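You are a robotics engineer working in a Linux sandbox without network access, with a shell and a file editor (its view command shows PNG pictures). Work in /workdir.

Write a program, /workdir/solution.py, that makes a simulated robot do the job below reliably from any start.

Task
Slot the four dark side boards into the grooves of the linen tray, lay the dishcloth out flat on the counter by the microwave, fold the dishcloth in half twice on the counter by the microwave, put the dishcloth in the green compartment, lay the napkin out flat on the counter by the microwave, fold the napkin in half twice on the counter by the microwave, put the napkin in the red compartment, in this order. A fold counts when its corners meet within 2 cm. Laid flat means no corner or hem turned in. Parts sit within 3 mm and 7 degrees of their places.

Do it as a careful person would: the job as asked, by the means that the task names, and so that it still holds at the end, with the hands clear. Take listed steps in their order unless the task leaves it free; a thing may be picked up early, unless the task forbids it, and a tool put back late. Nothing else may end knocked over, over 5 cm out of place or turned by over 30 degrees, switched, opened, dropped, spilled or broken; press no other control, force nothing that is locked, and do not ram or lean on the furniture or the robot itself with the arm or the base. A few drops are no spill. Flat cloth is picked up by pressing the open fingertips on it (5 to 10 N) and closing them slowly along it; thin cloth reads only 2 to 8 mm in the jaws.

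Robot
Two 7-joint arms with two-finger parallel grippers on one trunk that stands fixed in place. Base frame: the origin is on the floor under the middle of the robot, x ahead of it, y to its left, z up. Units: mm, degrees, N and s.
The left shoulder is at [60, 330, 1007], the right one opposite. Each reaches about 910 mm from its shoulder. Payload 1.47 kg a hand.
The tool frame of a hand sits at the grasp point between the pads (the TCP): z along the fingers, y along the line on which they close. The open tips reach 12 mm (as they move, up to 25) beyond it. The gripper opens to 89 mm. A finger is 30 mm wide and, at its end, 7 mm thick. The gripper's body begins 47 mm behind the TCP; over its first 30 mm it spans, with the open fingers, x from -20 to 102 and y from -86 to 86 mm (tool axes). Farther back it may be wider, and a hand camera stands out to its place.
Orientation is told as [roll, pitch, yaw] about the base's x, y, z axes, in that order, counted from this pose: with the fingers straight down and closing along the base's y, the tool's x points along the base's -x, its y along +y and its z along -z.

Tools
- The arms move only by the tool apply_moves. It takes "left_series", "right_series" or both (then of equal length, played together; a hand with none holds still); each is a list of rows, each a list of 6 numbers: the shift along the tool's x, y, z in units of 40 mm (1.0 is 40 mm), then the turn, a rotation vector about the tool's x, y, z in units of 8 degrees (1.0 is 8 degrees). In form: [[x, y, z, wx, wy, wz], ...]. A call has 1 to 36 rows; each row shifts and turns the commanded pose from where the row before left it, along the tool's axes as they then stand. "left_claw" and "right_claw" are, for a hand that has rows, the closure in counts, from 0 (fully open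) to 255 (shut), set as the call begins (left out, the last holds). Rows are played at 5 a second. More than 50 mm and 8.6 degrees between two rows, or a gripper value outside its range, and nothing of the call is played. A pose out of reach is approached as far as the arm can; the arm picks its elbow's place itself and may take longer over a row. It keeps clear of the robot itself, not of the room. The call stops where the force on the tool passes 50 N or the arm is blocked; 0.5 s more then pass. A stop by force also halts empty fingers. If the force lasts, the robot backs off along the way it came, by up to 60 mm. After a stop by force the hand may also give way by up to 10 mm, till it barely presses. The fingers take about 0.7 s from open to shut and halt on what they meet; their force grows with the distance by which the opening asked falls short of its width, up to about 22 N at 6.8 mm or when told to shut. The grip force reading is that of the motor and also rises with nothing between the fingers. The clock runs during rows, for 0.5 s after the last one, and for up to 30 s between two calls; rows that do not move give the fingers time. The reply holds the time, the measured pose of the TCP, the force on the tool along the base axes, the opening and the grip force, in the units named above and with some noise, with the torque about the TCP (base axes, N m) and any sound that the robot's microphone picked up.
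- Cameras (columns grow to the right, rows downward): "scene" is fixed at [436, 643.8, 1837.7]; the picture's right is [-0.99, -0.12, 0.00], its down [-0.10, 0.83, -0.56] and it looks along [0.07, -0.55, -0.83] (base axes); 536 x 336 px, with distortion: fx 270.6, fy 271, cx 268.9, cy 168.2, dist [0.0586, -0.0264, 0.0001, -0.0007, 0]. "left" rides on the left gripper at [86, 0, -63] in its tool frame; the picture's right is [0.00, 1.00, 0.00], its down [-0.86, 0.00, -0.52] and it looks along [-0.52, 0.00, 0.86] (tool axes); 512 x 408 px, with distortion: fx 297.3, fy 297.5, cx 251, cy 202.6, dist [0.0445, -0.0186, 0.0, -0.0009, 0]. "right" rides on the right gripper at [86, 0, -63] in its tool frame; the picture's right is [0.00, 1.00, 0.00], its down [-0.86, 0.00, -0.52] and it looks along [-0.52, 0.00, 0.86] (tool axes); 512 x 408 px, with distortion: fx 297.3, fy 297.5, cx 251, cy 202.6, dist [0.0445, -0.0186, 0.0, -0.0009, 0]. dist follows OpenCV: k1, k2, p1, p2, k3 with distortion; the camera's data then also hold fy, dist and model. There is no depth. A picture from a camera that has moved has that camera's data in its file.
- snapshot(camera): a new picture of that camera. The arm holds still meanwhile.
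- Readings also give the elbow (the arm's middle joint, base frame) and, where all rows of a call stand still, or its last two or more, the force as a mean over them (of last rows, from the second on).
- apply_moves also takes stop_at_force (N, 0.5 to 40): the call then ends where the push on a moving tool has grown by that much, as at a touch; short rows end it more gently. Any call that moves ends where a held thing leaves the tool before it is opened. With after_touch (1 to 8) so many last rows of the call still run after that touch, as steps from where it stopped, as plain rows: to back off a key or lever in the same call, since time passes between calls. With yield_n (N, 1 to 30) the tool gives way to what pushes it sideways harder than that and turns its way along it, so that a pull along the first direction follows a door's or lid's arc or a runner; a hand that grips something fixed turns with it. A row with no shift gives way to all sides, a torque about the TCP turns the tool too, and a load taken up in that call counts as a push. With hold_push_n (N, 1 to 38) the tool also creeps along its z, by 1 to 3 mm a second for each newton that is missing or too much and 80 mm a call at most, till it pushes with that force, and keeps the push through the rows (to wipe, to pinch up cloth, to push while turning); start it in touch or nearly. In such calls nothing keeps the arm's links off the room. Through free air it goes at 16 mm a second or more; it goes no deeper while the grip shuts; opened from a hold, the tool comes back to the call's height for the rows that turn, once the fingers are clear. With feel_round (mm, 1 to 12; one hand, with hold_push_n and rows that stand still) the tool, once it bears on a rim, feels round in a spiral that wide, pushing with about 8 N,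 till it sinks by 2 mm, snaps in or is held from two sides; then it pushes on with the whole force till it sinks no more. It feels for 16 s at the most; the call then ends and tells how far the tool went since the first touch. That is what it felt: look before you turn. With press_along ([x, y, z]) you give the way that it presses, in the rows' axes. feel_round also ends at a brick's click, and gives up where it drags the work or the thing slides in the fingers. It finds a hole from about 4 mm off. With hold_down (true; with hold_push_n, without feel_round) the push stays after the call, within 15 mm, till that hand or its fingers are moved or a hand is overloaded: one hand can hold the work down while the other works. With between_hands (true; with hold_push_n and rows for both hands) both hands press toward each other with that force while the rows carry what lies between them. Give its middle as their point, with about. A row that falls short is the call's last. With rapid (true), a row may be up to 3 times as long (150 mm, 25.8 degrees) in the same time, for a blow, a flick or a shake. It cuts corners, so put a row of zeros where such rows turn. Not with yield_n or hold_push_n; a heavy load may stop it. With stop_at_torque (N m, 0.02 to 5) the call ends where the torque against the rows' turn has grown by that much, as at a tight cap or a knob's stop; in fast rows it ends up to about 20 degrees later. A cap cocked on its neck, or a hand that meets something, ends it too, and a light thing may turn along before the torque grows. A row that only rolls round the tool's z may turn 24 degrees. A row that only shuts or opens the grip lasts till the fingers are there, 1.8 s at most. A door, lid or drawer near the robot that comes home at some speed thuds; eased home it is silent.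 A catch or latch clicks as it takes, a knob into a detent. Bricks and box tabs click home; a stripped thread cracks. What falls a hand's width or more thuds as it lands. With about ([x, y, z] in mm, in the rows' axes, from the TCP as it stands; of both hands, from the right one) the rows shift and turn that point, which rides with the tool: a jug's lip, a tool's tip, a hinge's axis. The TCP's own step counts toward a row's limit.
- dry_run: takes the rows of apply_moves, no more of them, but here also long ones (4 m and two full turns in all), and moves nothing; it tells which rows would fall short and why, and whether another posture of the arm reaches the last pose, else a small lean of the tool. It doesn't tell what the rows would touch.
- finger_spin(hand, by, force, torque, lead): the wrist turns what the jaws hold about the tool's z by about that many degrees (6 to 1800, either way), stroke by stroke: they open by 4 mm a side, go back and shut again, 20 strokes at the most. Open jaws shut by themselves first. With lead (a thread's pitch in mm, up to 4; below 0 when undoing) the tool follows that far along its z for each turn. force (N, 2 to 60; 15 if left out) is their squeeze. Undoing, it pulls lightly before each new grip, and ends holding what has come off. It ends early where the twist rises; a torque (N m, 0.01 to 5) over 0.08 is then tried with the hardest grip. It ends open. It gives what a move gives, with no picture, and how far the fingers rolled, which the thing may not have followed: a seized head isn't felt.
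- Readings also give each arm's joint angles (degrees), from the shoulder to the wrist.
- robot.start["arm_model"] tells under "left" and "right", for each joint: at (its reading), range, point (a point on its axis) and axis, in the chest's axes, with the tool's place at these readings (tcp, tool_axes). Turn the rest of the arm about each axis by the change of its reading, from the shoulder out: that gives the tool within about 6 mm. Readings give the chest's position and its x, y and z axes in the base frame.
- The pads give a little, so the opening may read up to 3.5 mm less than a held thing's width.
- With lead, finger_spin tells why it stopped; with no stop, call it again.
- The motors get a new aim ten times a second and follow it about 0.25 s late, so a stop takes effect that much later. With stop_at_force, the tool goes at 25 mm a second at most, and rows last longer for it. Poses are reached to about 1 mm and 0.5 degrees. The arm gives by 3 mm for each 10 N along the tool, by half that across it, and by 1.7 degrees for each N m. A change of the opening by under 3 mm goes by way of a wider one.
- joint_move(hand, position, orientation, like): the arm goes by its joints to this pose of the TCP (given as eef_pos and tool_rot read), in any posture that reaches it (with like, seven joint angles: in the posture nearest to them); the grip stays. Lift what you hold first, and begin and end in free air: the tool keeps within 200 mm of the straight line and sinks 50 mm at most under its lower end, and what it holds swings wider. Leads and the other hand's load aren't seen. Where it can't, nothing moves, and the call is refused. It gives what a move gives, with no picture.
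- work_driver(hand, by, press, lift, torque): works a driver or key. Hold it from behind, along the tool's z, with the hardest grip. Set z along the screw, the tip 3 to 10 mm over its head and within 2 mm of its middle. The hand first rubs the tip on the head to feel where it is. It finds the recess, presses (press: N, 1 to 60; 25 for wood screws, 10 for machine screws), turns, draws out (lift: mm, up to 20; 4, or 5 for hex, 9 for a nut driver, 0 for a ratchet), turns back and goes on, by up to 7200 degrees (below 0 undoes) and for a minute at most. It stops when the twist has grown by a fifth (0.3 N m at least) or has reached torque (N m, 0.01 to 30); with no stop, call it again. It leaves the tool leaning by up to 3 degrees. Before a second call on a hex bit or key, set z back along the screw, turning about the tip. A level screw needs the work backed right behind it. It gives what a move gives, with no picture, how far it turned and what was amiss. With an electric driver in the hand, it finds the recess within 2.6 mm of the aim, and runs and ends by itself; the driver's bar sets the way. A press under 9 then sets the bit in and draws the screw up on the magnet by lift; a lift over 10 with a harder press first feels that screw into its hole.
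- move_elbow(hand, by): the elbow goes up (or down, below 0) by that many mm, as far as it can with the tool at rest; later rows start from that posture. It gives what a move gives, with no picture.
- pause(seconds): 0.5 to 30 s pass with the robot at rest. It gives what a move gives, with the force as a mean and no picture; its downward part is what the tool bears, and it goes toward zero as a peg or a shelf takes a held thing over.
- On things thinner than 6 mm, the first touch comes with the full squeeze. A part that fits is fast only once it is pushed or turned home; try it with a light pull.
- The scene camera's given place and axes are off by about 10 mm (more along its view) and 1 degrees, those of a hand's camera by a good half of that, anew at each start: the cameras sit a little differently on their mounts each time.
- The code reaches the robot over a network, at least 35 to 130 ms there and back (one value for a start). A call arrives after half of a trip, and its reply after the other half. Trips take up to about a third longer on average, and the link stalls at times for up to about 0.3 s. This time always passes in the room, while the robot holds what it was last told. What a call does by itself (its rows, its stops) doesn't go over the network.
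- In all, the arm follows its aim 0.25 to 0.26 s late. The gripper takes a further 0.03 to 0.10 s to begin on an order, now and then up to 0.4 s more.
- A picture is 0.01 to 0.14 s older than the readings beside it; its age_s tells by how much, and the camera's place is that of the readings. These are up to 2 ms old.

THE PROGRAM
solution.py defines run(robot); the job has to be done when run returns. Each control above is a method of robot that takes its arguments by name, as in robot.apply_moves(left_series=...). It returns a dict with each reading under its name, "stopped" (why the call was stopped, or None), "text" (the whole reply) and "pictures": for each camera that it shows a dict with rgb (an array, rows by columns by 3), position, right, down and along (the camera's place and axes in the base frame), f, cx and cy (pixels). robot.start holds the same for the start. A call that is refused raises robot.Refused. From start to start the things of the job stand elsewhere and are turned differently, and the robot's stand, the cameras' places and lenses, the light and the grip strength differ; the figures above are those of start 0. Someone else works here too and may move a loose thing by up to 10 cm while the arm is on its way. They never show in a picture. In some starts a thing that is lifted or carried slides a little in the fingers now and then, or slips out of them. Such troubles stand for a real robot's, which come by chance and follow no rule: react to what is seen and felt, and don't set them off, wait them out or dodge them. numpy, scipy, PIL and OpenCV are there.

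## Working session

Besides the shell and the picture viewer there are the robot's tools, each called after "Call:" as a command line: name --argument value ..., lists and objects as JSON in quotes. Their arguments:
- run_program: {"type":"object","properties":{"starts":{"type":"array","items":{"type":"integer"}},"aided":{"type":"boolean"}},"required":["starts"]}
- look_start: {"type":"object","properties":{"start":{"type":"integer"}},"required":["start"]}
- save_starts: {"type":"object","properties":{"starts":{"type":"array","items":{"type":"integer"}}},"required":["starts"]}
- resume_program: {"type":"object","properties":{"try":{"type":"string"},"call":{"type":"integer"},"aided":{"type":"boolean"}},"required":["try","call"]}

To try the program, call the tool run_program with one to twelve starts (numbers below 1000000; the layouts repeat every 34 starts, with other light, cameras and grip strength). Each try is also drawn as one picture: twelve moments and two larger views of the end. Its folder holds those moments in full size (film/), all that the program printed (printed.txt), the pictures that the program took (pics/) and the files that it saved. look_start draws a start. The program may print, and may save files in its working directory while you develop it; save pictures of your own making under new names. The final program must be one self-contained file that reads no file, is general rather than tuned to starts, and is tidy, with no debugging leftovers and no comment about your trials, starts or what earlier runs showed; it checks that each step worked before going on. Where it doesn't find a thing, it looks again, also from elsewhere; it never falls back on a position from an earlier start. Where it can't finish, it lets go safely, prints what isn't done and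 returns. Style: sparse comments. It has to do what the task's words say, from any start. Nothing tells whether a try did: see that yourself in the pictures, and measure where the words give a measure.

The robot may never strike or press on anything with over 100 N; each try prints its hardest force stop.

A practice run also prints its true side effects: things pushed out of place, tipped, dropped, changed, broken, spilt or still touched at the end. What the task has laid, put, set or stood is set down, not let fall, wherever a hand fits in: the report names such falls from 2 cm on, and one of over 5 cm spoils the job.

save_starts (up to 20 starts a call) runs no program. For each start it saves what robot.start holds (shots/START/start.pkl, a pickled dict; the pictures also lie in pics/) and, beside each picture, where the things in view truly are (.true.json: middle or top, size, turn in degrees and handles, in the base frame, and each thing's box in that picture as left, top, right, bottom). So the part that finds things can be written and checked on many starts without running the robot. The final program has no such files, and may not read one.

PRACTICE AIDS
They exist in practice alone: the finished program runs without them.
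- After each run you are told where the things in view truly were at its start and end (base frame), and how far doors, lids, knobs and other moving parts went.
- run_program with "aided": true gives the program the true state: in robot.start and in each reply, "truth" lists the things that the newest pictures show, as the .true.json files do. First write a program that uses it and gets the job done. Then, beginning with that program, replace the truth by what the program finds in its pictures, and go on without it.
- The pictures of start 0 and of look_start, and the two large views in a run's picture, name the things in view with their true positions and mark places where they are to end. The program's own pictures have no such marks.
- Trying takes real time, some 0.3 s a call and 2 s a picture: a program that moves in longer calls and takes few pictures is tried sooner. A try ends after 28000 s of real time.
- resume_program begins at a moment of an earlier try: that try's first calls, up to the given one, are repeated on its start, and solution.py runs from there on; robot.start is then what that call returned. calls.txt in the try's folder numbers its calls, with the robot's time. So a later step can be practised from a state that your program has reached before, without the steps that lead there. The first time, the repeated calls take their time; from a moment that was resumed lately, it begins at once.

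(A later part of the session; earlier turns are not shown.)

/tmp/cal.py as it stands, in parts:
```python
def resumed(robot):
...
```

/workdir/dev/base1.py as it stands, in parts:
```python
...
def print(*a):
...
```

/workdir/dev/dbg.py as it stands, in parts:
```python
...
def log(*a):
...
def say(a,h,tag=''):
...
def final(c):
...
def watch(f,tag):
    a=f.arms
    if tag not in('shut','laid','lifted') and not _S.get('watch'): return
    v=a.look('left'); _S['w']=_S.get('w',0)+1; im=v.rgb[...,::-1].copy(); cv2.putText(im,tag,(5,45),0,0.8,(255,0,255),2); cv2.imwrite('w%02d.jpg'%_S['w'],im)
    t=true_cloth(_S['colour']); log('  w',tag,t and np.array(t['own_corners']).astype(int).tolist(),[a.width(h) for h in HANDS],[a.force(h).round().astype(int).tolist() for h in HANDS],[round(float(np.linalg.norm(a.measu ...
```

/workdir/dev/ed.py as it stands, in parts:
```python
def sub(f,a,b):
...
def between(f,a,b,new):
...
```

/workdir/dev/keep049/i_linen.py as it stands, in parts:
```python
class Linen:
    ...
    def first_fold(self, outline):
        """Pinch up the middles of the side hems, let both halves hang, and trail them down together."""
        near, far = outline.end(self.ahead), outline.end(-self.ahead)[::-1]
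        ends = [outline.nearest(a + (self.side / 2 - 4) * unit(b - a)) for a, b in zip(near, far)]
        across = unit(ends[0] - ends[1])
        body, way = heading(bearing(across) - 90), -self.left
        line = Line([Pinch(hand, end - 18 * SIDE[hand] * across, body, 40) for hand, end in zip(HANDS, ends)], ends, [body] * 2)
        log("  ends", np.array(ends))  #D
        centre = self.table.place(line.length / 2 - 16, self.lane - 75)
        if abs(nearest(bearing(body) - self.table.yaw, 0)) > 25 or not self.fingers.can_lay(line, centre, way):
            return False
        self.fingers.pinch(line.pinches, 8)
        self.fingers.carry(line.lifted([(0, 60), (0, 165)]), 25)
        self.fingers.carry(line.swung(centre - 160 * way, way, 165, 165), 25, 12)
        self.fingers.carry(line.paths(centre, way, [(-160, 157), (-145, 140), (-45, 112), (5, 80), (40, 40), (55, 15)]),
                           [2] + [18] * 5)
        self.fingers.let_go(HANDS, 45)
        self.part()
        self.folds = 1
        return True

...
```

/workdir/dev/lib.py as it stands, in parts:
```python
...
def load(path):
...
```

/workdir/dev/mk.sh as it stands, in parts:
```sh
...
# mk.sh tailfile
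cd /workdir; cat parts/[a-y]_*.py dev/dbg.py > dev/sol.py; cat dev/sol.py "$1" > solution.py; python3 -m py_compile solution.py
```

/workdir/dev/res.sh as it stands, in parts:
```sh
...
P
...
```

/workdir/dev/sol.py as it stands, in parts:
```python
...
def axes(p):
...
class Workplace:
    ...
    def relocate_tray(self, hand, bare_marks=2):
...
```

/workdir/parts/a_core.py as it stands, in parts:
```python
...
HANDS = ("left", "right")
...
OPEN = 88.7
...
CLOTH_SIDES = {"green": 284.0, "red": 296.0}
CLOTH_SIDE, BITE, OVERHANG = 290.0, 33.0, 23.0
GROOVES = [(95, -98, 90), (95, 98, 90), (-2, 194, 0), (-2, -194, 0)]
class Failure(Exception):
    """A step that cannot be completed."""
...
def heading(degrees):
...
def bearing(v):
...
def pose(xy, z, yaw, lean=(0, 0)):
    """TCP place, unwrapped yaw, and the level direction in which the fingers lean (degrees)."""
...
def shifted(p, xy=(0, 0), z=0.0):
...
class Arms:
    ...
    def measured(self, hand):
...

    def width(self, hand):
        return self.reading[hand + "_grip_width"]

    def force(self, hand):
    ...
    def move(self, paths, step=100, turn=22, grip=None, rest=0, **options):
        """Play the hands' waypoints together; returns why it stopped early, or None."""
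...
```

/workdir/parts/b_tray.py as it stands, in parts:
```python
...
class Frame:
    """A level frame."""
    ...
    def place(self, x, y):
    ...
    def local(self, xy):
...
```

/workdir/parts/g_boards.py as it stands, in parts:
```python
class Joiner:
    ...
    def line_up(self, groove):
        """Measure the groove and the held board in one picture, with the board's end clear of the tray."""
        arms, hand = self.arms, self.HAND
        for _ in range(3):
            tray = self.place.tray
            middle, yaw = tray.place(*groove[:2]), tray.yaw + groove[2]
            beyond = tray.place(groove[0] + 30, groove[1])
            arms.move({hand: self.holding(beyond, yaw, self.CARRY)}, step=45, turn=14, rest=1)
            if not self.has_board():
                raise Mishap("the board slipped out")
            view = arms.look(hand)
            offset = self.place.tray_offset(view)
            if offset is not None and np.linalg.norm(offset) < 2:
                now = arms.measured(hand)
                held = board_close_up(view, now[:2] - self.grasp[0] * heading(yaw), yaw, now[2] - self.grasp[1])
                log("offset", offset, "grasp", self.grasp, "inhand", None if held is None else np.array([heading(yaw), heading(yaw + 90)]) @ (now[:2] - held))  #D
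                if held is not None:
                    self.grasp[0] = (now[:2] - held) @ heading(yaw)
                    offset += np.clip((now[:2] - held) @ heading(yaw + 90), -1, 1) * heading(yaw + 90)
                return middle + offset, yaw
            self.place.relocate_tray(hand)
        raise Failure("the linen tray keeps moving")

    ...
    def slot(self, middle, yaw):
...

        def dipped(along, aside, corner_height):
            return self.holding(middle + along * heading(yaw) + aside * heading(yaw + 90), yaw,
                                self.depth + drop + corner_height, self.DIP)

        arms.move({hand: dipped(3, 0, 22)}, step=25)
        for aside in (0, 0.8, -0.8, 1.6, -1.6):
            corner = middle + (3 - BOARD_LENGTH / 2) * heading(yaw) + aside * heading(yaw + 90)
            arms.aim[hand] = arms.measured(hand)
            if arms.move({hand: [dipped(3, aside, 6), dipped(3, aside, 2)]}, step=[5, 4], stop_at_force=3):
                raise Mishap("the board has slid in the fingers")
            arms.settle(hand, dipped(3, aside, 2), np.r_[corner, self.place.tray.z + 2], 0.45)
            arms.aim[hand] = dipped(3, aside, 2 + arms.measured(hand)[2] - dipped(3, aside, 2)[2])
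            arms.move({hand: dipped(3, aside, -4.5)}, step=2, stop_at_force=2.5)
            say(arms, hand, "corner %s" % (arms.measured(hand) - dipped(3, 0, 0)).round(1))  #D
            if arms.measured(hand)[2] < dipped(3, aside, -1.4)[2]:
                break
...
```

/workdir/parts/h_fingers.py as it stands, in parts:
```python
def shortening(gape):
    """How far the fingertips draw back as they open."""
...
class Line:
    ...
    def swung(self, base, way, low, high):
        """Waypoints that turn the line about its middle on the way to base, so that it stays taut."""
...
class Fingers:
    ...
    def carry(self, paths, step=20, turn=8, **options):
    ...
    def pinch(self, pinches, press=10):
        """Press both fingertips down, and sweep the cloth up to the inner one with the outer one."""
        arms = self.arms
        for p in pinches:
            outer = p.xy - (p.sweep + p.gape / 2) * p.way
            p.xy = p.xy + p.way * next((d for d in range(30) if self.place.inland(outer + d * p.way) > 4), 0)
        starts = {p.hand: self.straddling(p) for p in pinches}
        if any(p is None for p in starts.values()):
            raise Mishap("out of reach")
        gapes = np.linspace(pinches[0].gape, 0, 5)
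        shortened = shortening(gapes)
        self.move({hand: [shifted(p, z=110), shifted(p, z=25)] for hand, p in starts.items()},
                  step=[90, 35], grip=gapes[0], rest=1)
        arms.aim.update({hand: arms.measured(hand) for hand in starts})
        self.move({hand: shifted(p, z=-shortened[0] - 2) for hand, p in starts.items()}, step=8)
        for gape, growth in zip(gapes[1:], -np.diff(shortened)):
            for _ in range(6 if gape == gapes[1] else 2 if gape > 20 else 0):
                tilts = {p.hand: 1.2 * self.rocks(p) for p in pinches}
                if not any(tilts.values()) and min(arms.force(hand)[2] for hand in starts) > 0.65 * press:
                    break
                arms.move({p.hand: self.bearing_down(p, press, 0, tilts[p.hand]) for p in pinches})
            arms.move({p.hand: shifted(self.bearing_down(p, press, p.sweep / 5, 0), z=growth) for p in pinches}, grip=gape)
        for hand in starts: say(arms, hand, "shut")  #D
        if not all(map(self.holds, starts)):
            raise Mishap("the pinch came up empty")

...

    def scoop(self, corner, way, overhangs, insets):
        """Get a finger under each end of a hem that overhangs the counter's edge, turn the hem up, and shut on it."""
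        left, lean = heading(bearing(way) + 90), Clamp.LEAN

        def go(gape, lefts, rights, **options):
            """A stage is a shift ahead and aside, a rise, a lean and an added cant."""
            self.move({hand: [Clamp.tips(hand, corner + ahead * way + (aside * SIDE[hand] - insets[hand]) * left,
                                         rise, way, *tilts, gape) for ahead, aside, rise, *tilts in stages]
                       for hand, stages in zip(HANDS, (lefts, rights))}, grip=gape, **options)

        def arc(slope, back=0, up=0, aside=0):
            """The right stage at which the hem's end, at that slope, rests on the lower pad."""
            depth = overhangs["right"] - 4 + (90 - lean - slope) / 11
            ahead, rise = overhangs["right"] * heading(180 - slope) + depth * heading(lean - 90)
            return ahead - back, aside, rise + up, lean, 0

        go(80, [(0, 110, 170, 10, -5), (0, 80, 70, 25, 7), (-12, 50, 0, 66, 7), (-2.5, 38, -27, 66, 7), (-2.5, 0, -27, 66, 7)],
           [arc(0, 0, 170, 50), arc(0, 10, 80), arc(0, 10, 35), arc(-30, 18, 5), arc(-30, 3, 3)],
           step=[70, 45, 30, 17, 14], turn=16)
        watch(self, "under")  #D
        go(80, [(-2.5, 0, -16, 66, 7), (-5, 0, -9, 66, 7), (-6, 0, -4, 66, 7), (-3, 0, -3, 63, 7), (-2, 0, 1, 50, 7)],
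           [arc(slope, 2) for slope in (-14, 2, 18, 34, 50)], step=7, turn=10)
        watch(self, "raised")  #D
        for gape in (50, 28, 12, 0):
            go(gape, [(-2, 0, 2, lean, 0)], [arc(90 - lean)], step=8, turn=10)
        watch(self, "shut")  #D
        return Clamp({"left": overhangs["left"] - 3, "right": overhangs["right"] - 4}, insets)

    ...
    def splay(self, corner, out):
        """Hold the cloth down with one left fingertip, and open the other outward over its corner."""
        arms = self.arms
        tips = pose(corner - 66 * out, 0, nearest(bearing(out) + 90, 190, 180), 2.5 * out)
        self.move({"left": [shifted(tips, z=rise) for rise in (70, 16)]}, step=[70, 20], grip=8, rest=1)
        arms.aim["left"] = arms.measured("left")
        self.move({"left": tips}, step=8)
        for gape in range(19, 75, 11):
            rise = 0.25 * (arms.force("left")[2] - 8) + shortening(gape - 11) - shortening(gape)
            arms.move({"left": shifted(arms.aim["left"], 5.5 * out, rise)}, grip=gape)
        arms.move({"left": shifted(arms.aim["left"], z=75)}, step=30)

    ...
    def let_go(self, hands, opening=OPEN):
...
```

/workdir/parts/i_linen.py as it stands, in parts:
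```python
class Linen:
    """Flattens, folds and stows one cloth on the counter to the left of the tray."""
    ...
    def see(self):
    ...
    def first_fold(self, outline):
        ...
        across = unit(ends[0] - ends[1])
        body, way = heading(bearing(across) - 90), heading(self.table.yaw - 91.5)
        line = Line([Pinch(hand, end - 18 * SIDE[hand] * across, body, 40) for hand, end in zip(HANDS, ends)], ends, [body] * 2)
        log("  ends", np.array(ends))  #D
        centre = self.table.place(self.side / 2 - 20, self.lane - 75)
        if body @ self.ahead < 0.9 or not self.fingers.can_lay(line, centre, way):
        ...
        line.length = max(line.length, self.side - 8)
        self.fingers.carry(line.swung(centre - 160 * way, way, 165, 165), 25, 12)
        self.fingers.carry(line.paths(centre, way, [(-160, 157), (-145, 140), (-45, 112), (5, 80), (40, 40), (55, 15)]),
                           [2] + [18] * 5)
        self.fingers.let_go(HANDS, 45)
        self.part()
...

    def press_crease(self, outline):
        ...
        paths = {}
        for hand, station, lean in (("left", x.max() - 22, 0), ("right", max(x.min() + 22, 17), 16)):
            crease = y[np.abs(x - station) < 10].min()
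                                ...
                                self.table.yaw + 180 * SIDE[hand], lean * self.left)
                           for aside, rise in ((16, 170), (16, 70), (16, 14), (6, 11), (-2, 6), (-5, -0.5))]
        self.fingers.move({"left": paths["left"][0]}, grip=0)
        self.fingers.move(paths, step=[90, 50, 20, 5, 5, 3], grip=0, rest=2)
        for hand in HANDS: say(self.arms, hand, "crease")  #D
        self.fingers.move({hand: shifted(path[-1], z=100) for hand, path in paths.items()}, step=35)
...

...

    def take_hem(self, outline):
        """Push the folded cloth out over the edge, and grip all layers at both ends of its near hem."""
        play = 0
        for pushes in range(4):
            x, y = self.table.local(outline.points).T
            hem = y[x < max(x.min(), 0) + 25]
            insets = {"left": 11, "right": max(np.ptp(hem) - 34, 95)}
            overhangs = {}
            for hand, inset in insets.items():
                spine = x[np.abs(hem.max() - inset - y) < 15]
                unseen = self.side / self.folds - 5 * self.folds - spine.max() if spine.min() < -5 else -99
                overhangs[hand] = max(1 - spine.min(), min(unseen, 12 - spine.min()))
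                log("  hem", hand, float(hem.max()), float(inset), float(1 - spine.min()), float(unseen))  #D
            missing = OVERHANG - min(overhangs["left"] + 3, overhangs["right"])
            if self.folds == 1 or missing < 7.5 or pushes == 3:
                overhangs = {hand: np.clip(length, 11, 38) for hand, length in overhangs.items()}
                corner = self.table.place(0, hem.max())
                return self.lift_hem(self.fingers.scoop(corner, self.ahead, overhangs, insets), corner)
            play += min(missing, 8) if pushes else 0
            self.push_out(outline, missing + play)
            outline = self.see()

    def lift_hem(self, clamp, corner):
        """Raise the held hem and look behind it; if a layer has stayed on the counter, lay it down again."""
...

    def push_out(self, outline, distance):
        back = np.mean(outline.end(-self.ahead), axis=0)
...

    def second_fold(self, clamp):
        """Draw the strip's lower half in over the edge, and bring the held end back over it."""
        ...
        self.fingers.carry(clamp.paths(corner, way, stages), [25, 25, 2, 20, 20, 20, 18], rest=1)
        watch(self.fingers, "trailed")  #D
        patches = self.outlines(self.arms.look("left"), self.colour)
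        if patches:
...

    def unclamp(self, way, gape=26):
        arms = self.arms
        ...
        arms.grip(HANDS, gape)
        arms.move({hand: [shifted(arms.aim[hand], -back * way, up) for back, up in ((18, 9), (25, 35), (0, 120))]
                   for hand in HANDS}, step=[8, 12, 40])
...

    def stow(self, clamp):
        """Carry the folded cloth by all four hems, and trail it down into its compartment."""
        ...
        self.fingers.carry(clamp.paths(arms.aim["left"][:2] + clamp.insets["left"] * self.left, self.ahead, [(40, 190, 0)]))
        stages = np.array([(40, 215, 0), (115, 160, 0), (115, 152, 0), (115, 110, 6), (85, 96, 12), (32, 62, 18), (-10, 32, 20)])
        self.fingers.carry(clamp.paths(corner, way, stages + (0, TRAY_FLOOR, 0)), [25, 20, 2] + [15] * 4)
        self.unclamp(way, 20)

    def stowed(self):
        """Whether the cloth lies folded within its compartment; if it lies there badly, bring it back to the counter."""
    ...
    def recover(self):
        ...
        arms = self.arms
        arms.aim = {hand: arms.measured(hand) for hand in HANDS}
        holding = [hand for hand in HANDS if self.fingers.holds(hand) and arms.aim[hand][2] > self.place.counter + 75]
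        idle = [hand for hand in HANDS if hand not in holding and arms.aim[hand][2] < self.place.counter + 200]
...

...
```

```bash
cd /workdir && grep -h "^final" runs/056_start*/log.txt | cut -c1-160; sed -n '/^class Frame/,/def mark/p' parts/b_tray.py; python3 - <<'P'
import sys; sys.path.insert(0,'dev')
from ed import *
f='parts/i_linen.py'
between(f,'    def take_hem(','    def lift_hem(','''    def take_hem(self, outline):
        """Slide the folded cloth out over the edge, and grip all layers at both ends of its near hem."""
        if self.table.local(outline.points)[:, 0].min() < -5:
            self.fingers.slide(outline.centre, self.table.yaw, outline.centre + 50 * self.ahead)
            outline = self.see()
        left, right = outline.end(self.ahead)
        hem = Frame(*left, self.place.counter, bearing(left - right) - 90)
        x, y = hem.local(outline.points).T
        insets = {"left": 11, "right": max(np.ptp(y[x < 25]) - 34, 95)}
        side = y[x < 25].max()
        starts = {hand: x[np.abs(side - inset - y) < 15].min() for hand, inset in insets.items()}
        edge = starts["left"] + OVERHANG + (0, 4, -3)[self.misses % 3]
        log("  hem left", self.lane, 11.0, float(edge - starts["left"]), 0.0); log("  hem right", hem.yaw, insets["right"], float(edge - starts["right"]), 0.0)  #D
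        self.fingers.slide(hem.place(edge + 50, side - 64), hem.yaw, self.table.place(50, self.lane - 64))
        watch(self.fingers, "slid")  #D
        corner = self.table.place(0, self.lane)
        overhangs = {hand: np.clip(edge - start, 14, 30) for hand, start in starts.items()}
        return self.lift_hem(self.fingers.scoop(corner, self.ahead, overhangs, insets), corner)

''')
between(f,'    def push_out(','    def second_fold(','')
sub(f,'''        body, way = heading(bearing(across) - 90), heading(self.table.yaw - 91.5)''','''        body, way = heading(bearing(across) - 90), -self.left''')
sub(f,'self.table.place(self.side / 2 - 20, self.lane - 75)','self.table.place(self.side / 2 + 18, self.lane - 80)')
between(f,'        self.fingers.carry(line.swung(centre - 160','        self.fingers.let_go(HANDS, 45)','''        swing = line.swung(centre - 160 * way, way, 165, 165)
        trail = line.paths(centre, way, [(-160, 157), (-145, 140), (-45, 112), (5, 80), (40, 40), (55, 15)])
        # The right hand leans, which keeps its wrist from under the left forearm.
        for paths, leans in ((swing, (0, 8, 16, 24, 30)), (trail, (30, 30, 18, 10, 3, 0))):
            paths["right"] = paths["right"] + np.outer(leans, pose((0, 0), 0, 0, self.left))
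        self.fingers.carry(swing, 25, 12)
        self.fingers.carry(trail, [2] + [18] * 5)
''')
sub(f,'("right", max(x.min() + 22, 17), 16)','("right", max(x.min(), 0) + 22, 16)')
sub(f,'''for back, up in ((18, 9), (25, 35), (0, 120))]''','''for back, up in (sweep, (sweep[0] + 7, 35), (0, 120))]''')
sub(f,'def unclamp(self, way, gape=26):','def unclamp(self, way, gape=26, sweep=(18, 9)):\n        """Open the hands, and let the upper fingers sweep the hem down as they leave."""')
sub(f,'self.unclamp(way, 20)','self.unclamp(way, 20, (30, 4))')
sub(f,'(32, 62, 18), (-10, 32, 20)])','(32, 62, 18), (-2, 32, 20)])')
f='parts/h_fingers.py'
sub(f,'    def scoop(','''    def slide(self, xy, yaw, goal):
        """Press both left fingertips on folded cloth, and move it whole to the goal, square with the counter."""
        arms = self.arms
        tips = pose(xy, -shortening(OPEN), yaw + 180)
        self.move({"left": [shifted(tips, z=z) for z in (80, 22)]}, step=[80, 30], grip=OPEN, rest=1)
        self.move({"left": shifted(tips, z=1)}, step=7, rest=1)
        end = arms.measured("left")[:2] + goal - xy
        pressing = shifted(arms.aim["left"], z=0.6 * (arms.force("left")[2] - 4))
        arms.move({"left": [pressing, pressing + pose(goal - xy, 0, self.place.table.yaw - yaw)]}, step=8, turn=2, rest=1)
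        arms.move({"left": shifted(arms.aim["left"], end - arms.measured("left")[:2])})
        say(arms, "left", "slid %s" % (arms.measured("left")[:2] - end).round(1))  #D
        arms.move({"left": [shifted(arms.aim["left"], z=z) for z in (15, 90)]}, step=[8, 40])

    def scoop(''')
sub(f,'(-5, 0, -9, 66, 7), (-6, 0, -4, 66, 7)','(-4.5, 0, -9, 66, 7), (-5, 0, -4, 66, 7)')
sub(f,'[(-2, 0, 2, lean, 0)]','[(-2, 0, 2, 40, 0)]')
sub('parts/a_core.py','290.0, 33.0, 23.0','290.0, 33.0, 20.0')
sub('dev/dbg.py',"('shut','laid','lifted')","('shut','laid','lifted','slid')")
P
cat > dev/t_e24.py <<'P'
def trial(robot):
    w=resumed(robot); a=w.arms; w.find_table=lambda: w.table; c=Linen(w,'green'); c.folds=2; w.relocate_tray=lambda *a:0; _S['watch']=1
    c.stow(c.take_hem(c.see())); c.trail_out=lambda p:0; c.stowed(); final(c)
P
dev/res.sh dev/t_e24.py 054_start35
```

```text
final#11 t 409.00 [-9.0, 1.0] [[416, -90, 933], [425, -86, 935], [422, -84, 938], [421, -83, 931]] 0.26 955 GAP4 10
final#22 t 663.30 [-17.0, 3.0] [[414, 121, 931], [412, 117, 931], [408, 118, 930], [408, 117, 929]] 0.26 941 GAP4 7
final#11 t 384.50 [-16.0, 2.0] [[418, -174, 934], [421, -175, 936], [422, -169, 937], [421, -175, 932]] 0.25 948 GAP4 7
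final#22 t 636.00 [-20.0, 4.0] [[475, 29, 931], [413, 23, 929], [412, 21, 928], [412, 20, 927]] 0.27 959 GAP4 63
final#17 t 551.40 [-26.0, 2.0] [[459, -142, 957], [461, -145, 957], [459, -125, 935], [469, -131, 930]] 0.26 957 GAP4 31
final#32 t 901.40 [-15.0, 3.0] [[471, 70, 935], [466, 67, 930], [463, 62, 930], [465, 65, 930]] 0.26 938 GAP4 12
final#13 t 459.80 [-15.0, 6.0] [[413, -175, 927], [413, -177, 929], [416, -175, 932], [420, -173, 932]] 0.27 944 GAP4 8
final#25 t 742.50 [-20.0, 5.0] [[414, 18, 947], [413, 15, 944], [409, 16, 945], [414, 19, 941]] 0.26 947 GAP4 7
final#17 t 502.90 [-24.0, 3.0] [[361, -132, 945], [359, -132, 948], [359, -122, 931], [359, -126, 938]] 0.26 953 GAP4 19
final#28 t 751.50 [-13.0, 6.0] [[365, 74, 932], [365, 72, 928], [361, 70, 928], [361, 71, 927]] 0.27 938 GAP4 7
final#20 t 655.30 [-22.0, -1.0] [[361, -233, 939], [361, -233, 941], [366, -228, 927], [361, -232, 934]] 0.26 941 GAP4 15
final#14 t 649.20 [-16.0, 0.0] [[413, -186, 937], [425, -173, 940], [424, -175, 946], [421, -183, 936]] 0.27 948 GAP4 17
final#25 t 909.80 [-16.0, 5.0] [[417, 25, 934], [416, 22, 927], [410, 18, 928], [410, 18, 927]] 0.27 939 GAP4 12
class Frame:
    """A level frame."""

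    def __init__(self, x, y, z, yaw):
        self.xy, self.z, self.yaw = np.array([x, y]), z, yaw

    def place(self, x, y):
        return self.xy + x * heading(self.yaw) + y * heading(self.yaw + 90)

    def local(self, xy):
        return (xy - self.xy) @ np.array([heading(self.yaw), heading(self.yaw + 90)]).T


class Tray(Frame):
    """The tray's frame: midway between the marks, y toward the red one, z on its floor."""

    @classmethod
    def from_marks(cls, marks):
        return cls(*marks.mean(0), bearing(marks[1] - marks[0]) - 90)

    def mark(self, colour):
```

Call:
resume_program --try "054_start35" --call 97 --aided true

```text
start 35: the program ran to its end; ended at 222 s after 33 calls; force stops 0; side effects: none; picture: runs/062_start35/film.png
truly, at the start (base frame, mm): side board middle [502.0, -380.0, 942.0], turned -3.0 degrees; side board middle [500.0, -414.0, 942.0], turned -3.0 degrees; side board middle [498.0, -448.0, 942.0], turned -3.0 degrees; side board middle [496.0, -482.0, 942.0], turned -3.0 degrees; dishcloth middle [631.0, 150.0, 929.0], its own corners [[591.0, 243.0, 929.0], [699.0, 179.0, 911.0], [693.0, 146.0, 920.0], [516.0, 171.0, 911.0]], 26% lying open; counter by the microwave top [630.0, 250.0, 910.0], turned -90.0 degrees; green compartment top [502.0, -242.0, 926.0], turned -90.0 degrees; napkin middle [775.0, 393.0, 933.0], its own corners [[786.0, 369.0, 911.0], [751.0, 288.0, 913.0], [796.0, 324.0, 911.0], [776.0, 477.0, 911.0]], 20% lying open; red compartment top [502.0, -48.0, 926.0], turned -90.0 degrees; ham strip middle [457.0, -644.0, 921.0], turned -2.0 degrees; cheddar strip middle [457.0, -572.0, 920.0], turned -2.0 degrees; tomato slice middle [457.0, -716.0, 921.0], turned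 -2.0 degrees; filling tray middle [505.0, -680.0, 914.0], turned -90.0 degrees; mozzarella slice middle [457.0, -788.0, 921.0], turned -2.0 degrees; ham strip middle [553.0, -644.0, 921.0], turned 2.0 degrees; cheddar strip middle [553.0, -572.0, 920.0], turned 2.0 degrees
truly, at the end (base frame, mm): side board middle [502.0, -380.0, 942.0], turned -3.0 degrees; side board middle [500.0, -414.0, 942.0], turned -3.0 degrees; side board middle [498.0, -448.0, 942.0], turned -3.0 degrees; side board middle [496.0, -482.0, 942.0], turned -3.0 degrees; dishcloth middle [494.0, -241.0, 930.0], its own corners [[427.0, -177.0, 937.0], [432.0, -172.0, 936.0], [431.0, -169.0, 939.0], [428.0, -173.0, 934.0]], 25% lying open; counter by the microwave top [630.0, 250.0, 910.0], turned -90.0 degrees; green compartment top [502.0, -242.0, 926.0], turned -90.0 degrees; napkin middle [775.0, 393.0, 933.0], its own corners [[786.0, 369.0, 911.0], [751.0, 288.0, 913.0], [796.0, 324.0, 911.0], [776.0, 477.0, 911.0]], 20% lying open; red compartment top [502.0, -48.0, 926.0], turned -90.0 degrees; linen tray middle [505.0, -145.0, 933.0], turned -90.0 degrees; slotted rack middle [499.0, -431.0, 918.0], turned -93.0 degrees; cheddar strip middle [457.0, -572.0, 920.0], turned -2.0 degrees; cheddar strip middle [553.0, -572.0, 920.0], turned 2.0 degrees; bread slice middle [710.0, -113.0, 928.0]; bread slice middle [712.0, -269.0, 928.0]; ham strip middle [457.0, -644.0, 921.0], turned -2.0 degrees
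truly, parts that move: left cabinet drawer slides from 0 (shut) to 475 (open) mm: 0 at the start, 0 to 0 on the way, 0 at the end; middle cabinet drawer slides from 0 (shut) to 475 (open) mm: 0 at the start, 0 to 0 on the way, 0 at the end
```

```bash
cd /workdir && r=$(ls -d runs/* | tail -1); cut -c1-220 $r/log.txt
```

```text
untwisted [36, -14, -37, 93, -8, 98, 0] r t 176.80 rt 6 [459.5, -390.6, 1178.3, -180.2, 0.1, -0.2] F [0.3, -0.3, -0.2] w 88.50 0.10 q [-9, -11, 0, 93, 0, 97, -8]
see#1 t 176.80 18345 [[397, 304, 923], [400, 308, 923], [398, 311, 926], [401, 307, 919]] 0.26 931 GAP4 8
  hem left 23.62 11.00 20.00 0.00
  hem right -4.08 106.64 19.63 0.00
slid [-1.  -0.1] l t 183.90 rt 29 [406.7, 233.6, 926.9, 179.9, -0.1, 0.5] F [0.2, 0.2, 2.6] w 88.80 1.30 q [4, -19, 11, 142, 4, 56, 12]
  w slid [[337, 289, 916], [341, 293, 918], [339, 296, 920], [341, 292, 912]] [88.3, 88.5] [[0, 0, 0], [0, -1, 0]] [3, 0]
  w under [[337, 289, 916], [341, 293, 918], [339, 295, 920], [341, 292, 912]] [80.1, 80.3] [[0, 0, 1], [0, 0, 0]] [3, 3]
  w raised [[343, 287, 929], [345, 292, 929], [345, 294, 932], [346, 291, 925]] [80.1, 80.3] [[-1, 0, 0], [0, 0, 0]] [5, 3]
  w shut [[345, 285, 923], [347, 290, 922], [346, 293, 924], [348, 289, 918]] [3.9, 3.8] [[0, 0, 1], [0, 0, 0]] [5, 3]
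  w lifted [[363, 284, 973], [364, 289, 971], [364, 292, 974], [365, 288, 967]] [3.9, 3.8] [[1, 0, -1], [0, 0, 0]] [4, 3]
NOTE 0
  w laid [[444, -181, 969], [445, -176, 968], [445, -173, 970], [446, -177, 964]] [3.9, 3.8] [[0, 0, 0], [0, 0, 0]] [5, 2]
NOTE in 0.95 79
final#2 t 221.90 [-10.0, 0.0] [[427, -177, 937], [432, -172, 936], [431, -169, 939], [428, -173, 934]] 0.25 946 GAP4 9
```

```bash
cd /workdir && cat > /tmp/e.py <<'P'
import sys,glob,pickle,numpy as np
sys.path.insert(0,'/workdir'); import solution as S
for d in ['062_start35','056_start82','056_start71','056_start74','056_start89','056_start72']:
  print(d,end=': ')
  for f in sorted(glob.glob(f'/workdir/runs/{d}/k*.pkl')):
    k=pickle.load(open(f,'rb')); a=k['aim']['left']; A=S.axes(a); p=np.array(k['picture']['position'])
    if k['kind'] in('under','raised','shut','slid'):
        R=np.array([k['picture'][n] for n in('right','down','along')]).T; M=np.array([[0,1,0],[-.857,0,-.515],[-.515,0,.857]]).T; T=R@M.T
        print(k['kind'],(p-T@[86,0,-63]-a[:3]).round(1),end=' ')
  print()
P
python3 /tmp/e.py
```

```text
062_start35: slid [-1.8  2.5  0.3] under [-1.8  1.3 -0.6] raised [-2.9  3.6  1.5] shut [-3.1  3.   1.4] 
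056_start82: shut [-0.3  0.5  2.1] shut [-0.3  1.4  2.3] shut [-5.   1.9  1.6] shut [2.7 2.7 2.9] 
056_start71: shut [1.  2.2 1.8] shut [-0.1  2.2 -1.2] shut [ 3.4 -0.9  4.3] shut [-0.6  3.4  3. ] shut [ 2.2 -1.  -1.7] shut [ 1.1 -1.3  0.1] shut [ 1.6 -1.9  2.7] 
056_start74: shut [1.4 2.9 2.4] shut [-0.4  1.2 -0.3] 
056_start89: shut [0.9 5.1 0.7] shut [0.  4.6 0.5] shut [-0.4  1.4 -1.1] shut [ 1.7  1.8 -0.3] 
056_start72: shut [2.3 1.1 1.8] shut [1.8 1.7 2.2] shut [-0.1 -0.2  2.2] shut [ 0.8 -0.1  6.1] 
```

```bash
cd /workdir && python3 - <<'P'
import sys; sys.path.insert(0,'dev')
from ed import *
sub('parts/a_core.py','''    def width(self, hand):''','''    def sync(self, hands=HANDS):
        """Count the next moves from where the hands really are."""
        self.aim.update({hand: self.measured(hand) for hand in hands})

    def width(self, hand):''')
f='parts/h_fingers.py'
sub(f,'arms.aim.update({hand: arms.measured(hand) for hand in starts})','arms.sync(starts)')
sub(f,'arms.aim["left"] = arms.measured("left")','arms.sync(["left"])')
sub(f,'''        self.move({"left": shifted(tips, z=1)}, step=7, rest=1)''','''        arms.sync(["left"])
        self.move({"left": shifted(tips, z=1)}, step=7, rest=1)''')
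between(f,'        go(80, [(0, 110, 170','        watch(self, "under")','''        go(80, [(0, 110, 170, 10, -5), (0, 80, 70, 25, 7), (-12, 50, 0, 66, 7)],
           [arc(0, 0, 170, 50), arc(0, 10, 80), arc(0, 10, 35)], step=[70, 45, 30], turn=16, rest=1)
        self.arms.sync()
        go(80, [(-2.5, 38, -27, 66, 7), (-2.5, 0, -27, 66, 7)], [arc(-30, 18, 5), arc(-30, 3, 3)], step=[17, 14])
''')
f='parts/i_linen.py'
sub(f,'''        self.fingers.carry(swing, 25, 12)
''','''        self.fingers.carry(swing, 25, 12, rest=1)
        self.arms.sync()
''')
between(f,'        self.fingers.move(paths, step=[90, 50','        for hand in HANDS: say','''        self.fingers.move({hand: path[:3] for hand, path in paths.items()}, step=[90, 50, 25], grip=0, rest=1)
        self.arms.sync()
        self.fingers.move({hand: path[3:] for hand, path in paths.items()}, step=[11, 5, 5, 3], rest=2)
''')
sub(f,'((16, 170), (16, 70), (16, 14),','((16, 170), (16, 70), (16, 25), (16, 14),')
sub(f,'''        watch(self.fingers, "trailed")  #D
''','''        self.arms.sync()
        watch(self.fingers, "trailed")  #D
''')
between(f,'        stages = np.array([(40, 215, 0)','        self.unclamp(way, 20','''        self.fingers.carry(clamp.paths(corner, way, [(40, 231, 0), (115, 176, 0), (115, 168, 0)]), [25, 20, 2])
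        arms.sync()
        self.fingers.carry(clamp.paths(corner, way, [(115, 126, 6), (85, 112, 12), (35, 78, 18), (3, 49, 20)]), 15)
''')
sub(f,'        arms.aim = {hand: arms.measured(hand) for hand in HANDS}\n','        arms.sync()\n')
f='parts/g_boards.py'
sub(f,'''        for _ in range(3):
            tray = self.place.tray''','''        for attempt in range(4):
            tray = self.place.tray''')
sub(f,'''            if offset is not None and np.linalg.norm(offset) < 2:
''','''            if attempt > 1 and (offset is None or np.linalg.norm(offset) < 6):
                offset = np.zeros(2) if offset is None else np.clip(offset, -1.4, 1.4)
            if offset is not None and np.linalg.norm(offset) < 2:
''')
sub(f,'''            self.place.relocate_tray(hand)
        raise Failure("the linen tray keeps''','''            log("NOTE offset", offset)  #D
            self.place.relocate_tray(hand)
        raise Failure("the linen tray keeps''')
sub(f,'arms.aim[hand] = arms.measured(hand)','arms.sync([hand])')
P
cat > dev/t_b5.py <<'P'
def trial(robot):
    w,s=quick(robot); c=Linen(w,'green')
    try:
        if not limited(c,215,125): return
    except Failure as f:
        log('FAIL',f); return
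    if w.arms.reading['clock']<200: limited(Linen(w,'red'),270,110)
P
python3 dev/mock.py | grep -v spread | cut -c1-200 | tail -30; dev/cal.sh dev/t_b5.py
```

```text
(0, 0)
  stowed False
(50, 50)
  stowed False
(0, 100)
  stowed False
(-50, -50)
  stowed False
(-50, 50)
  stowed False
```

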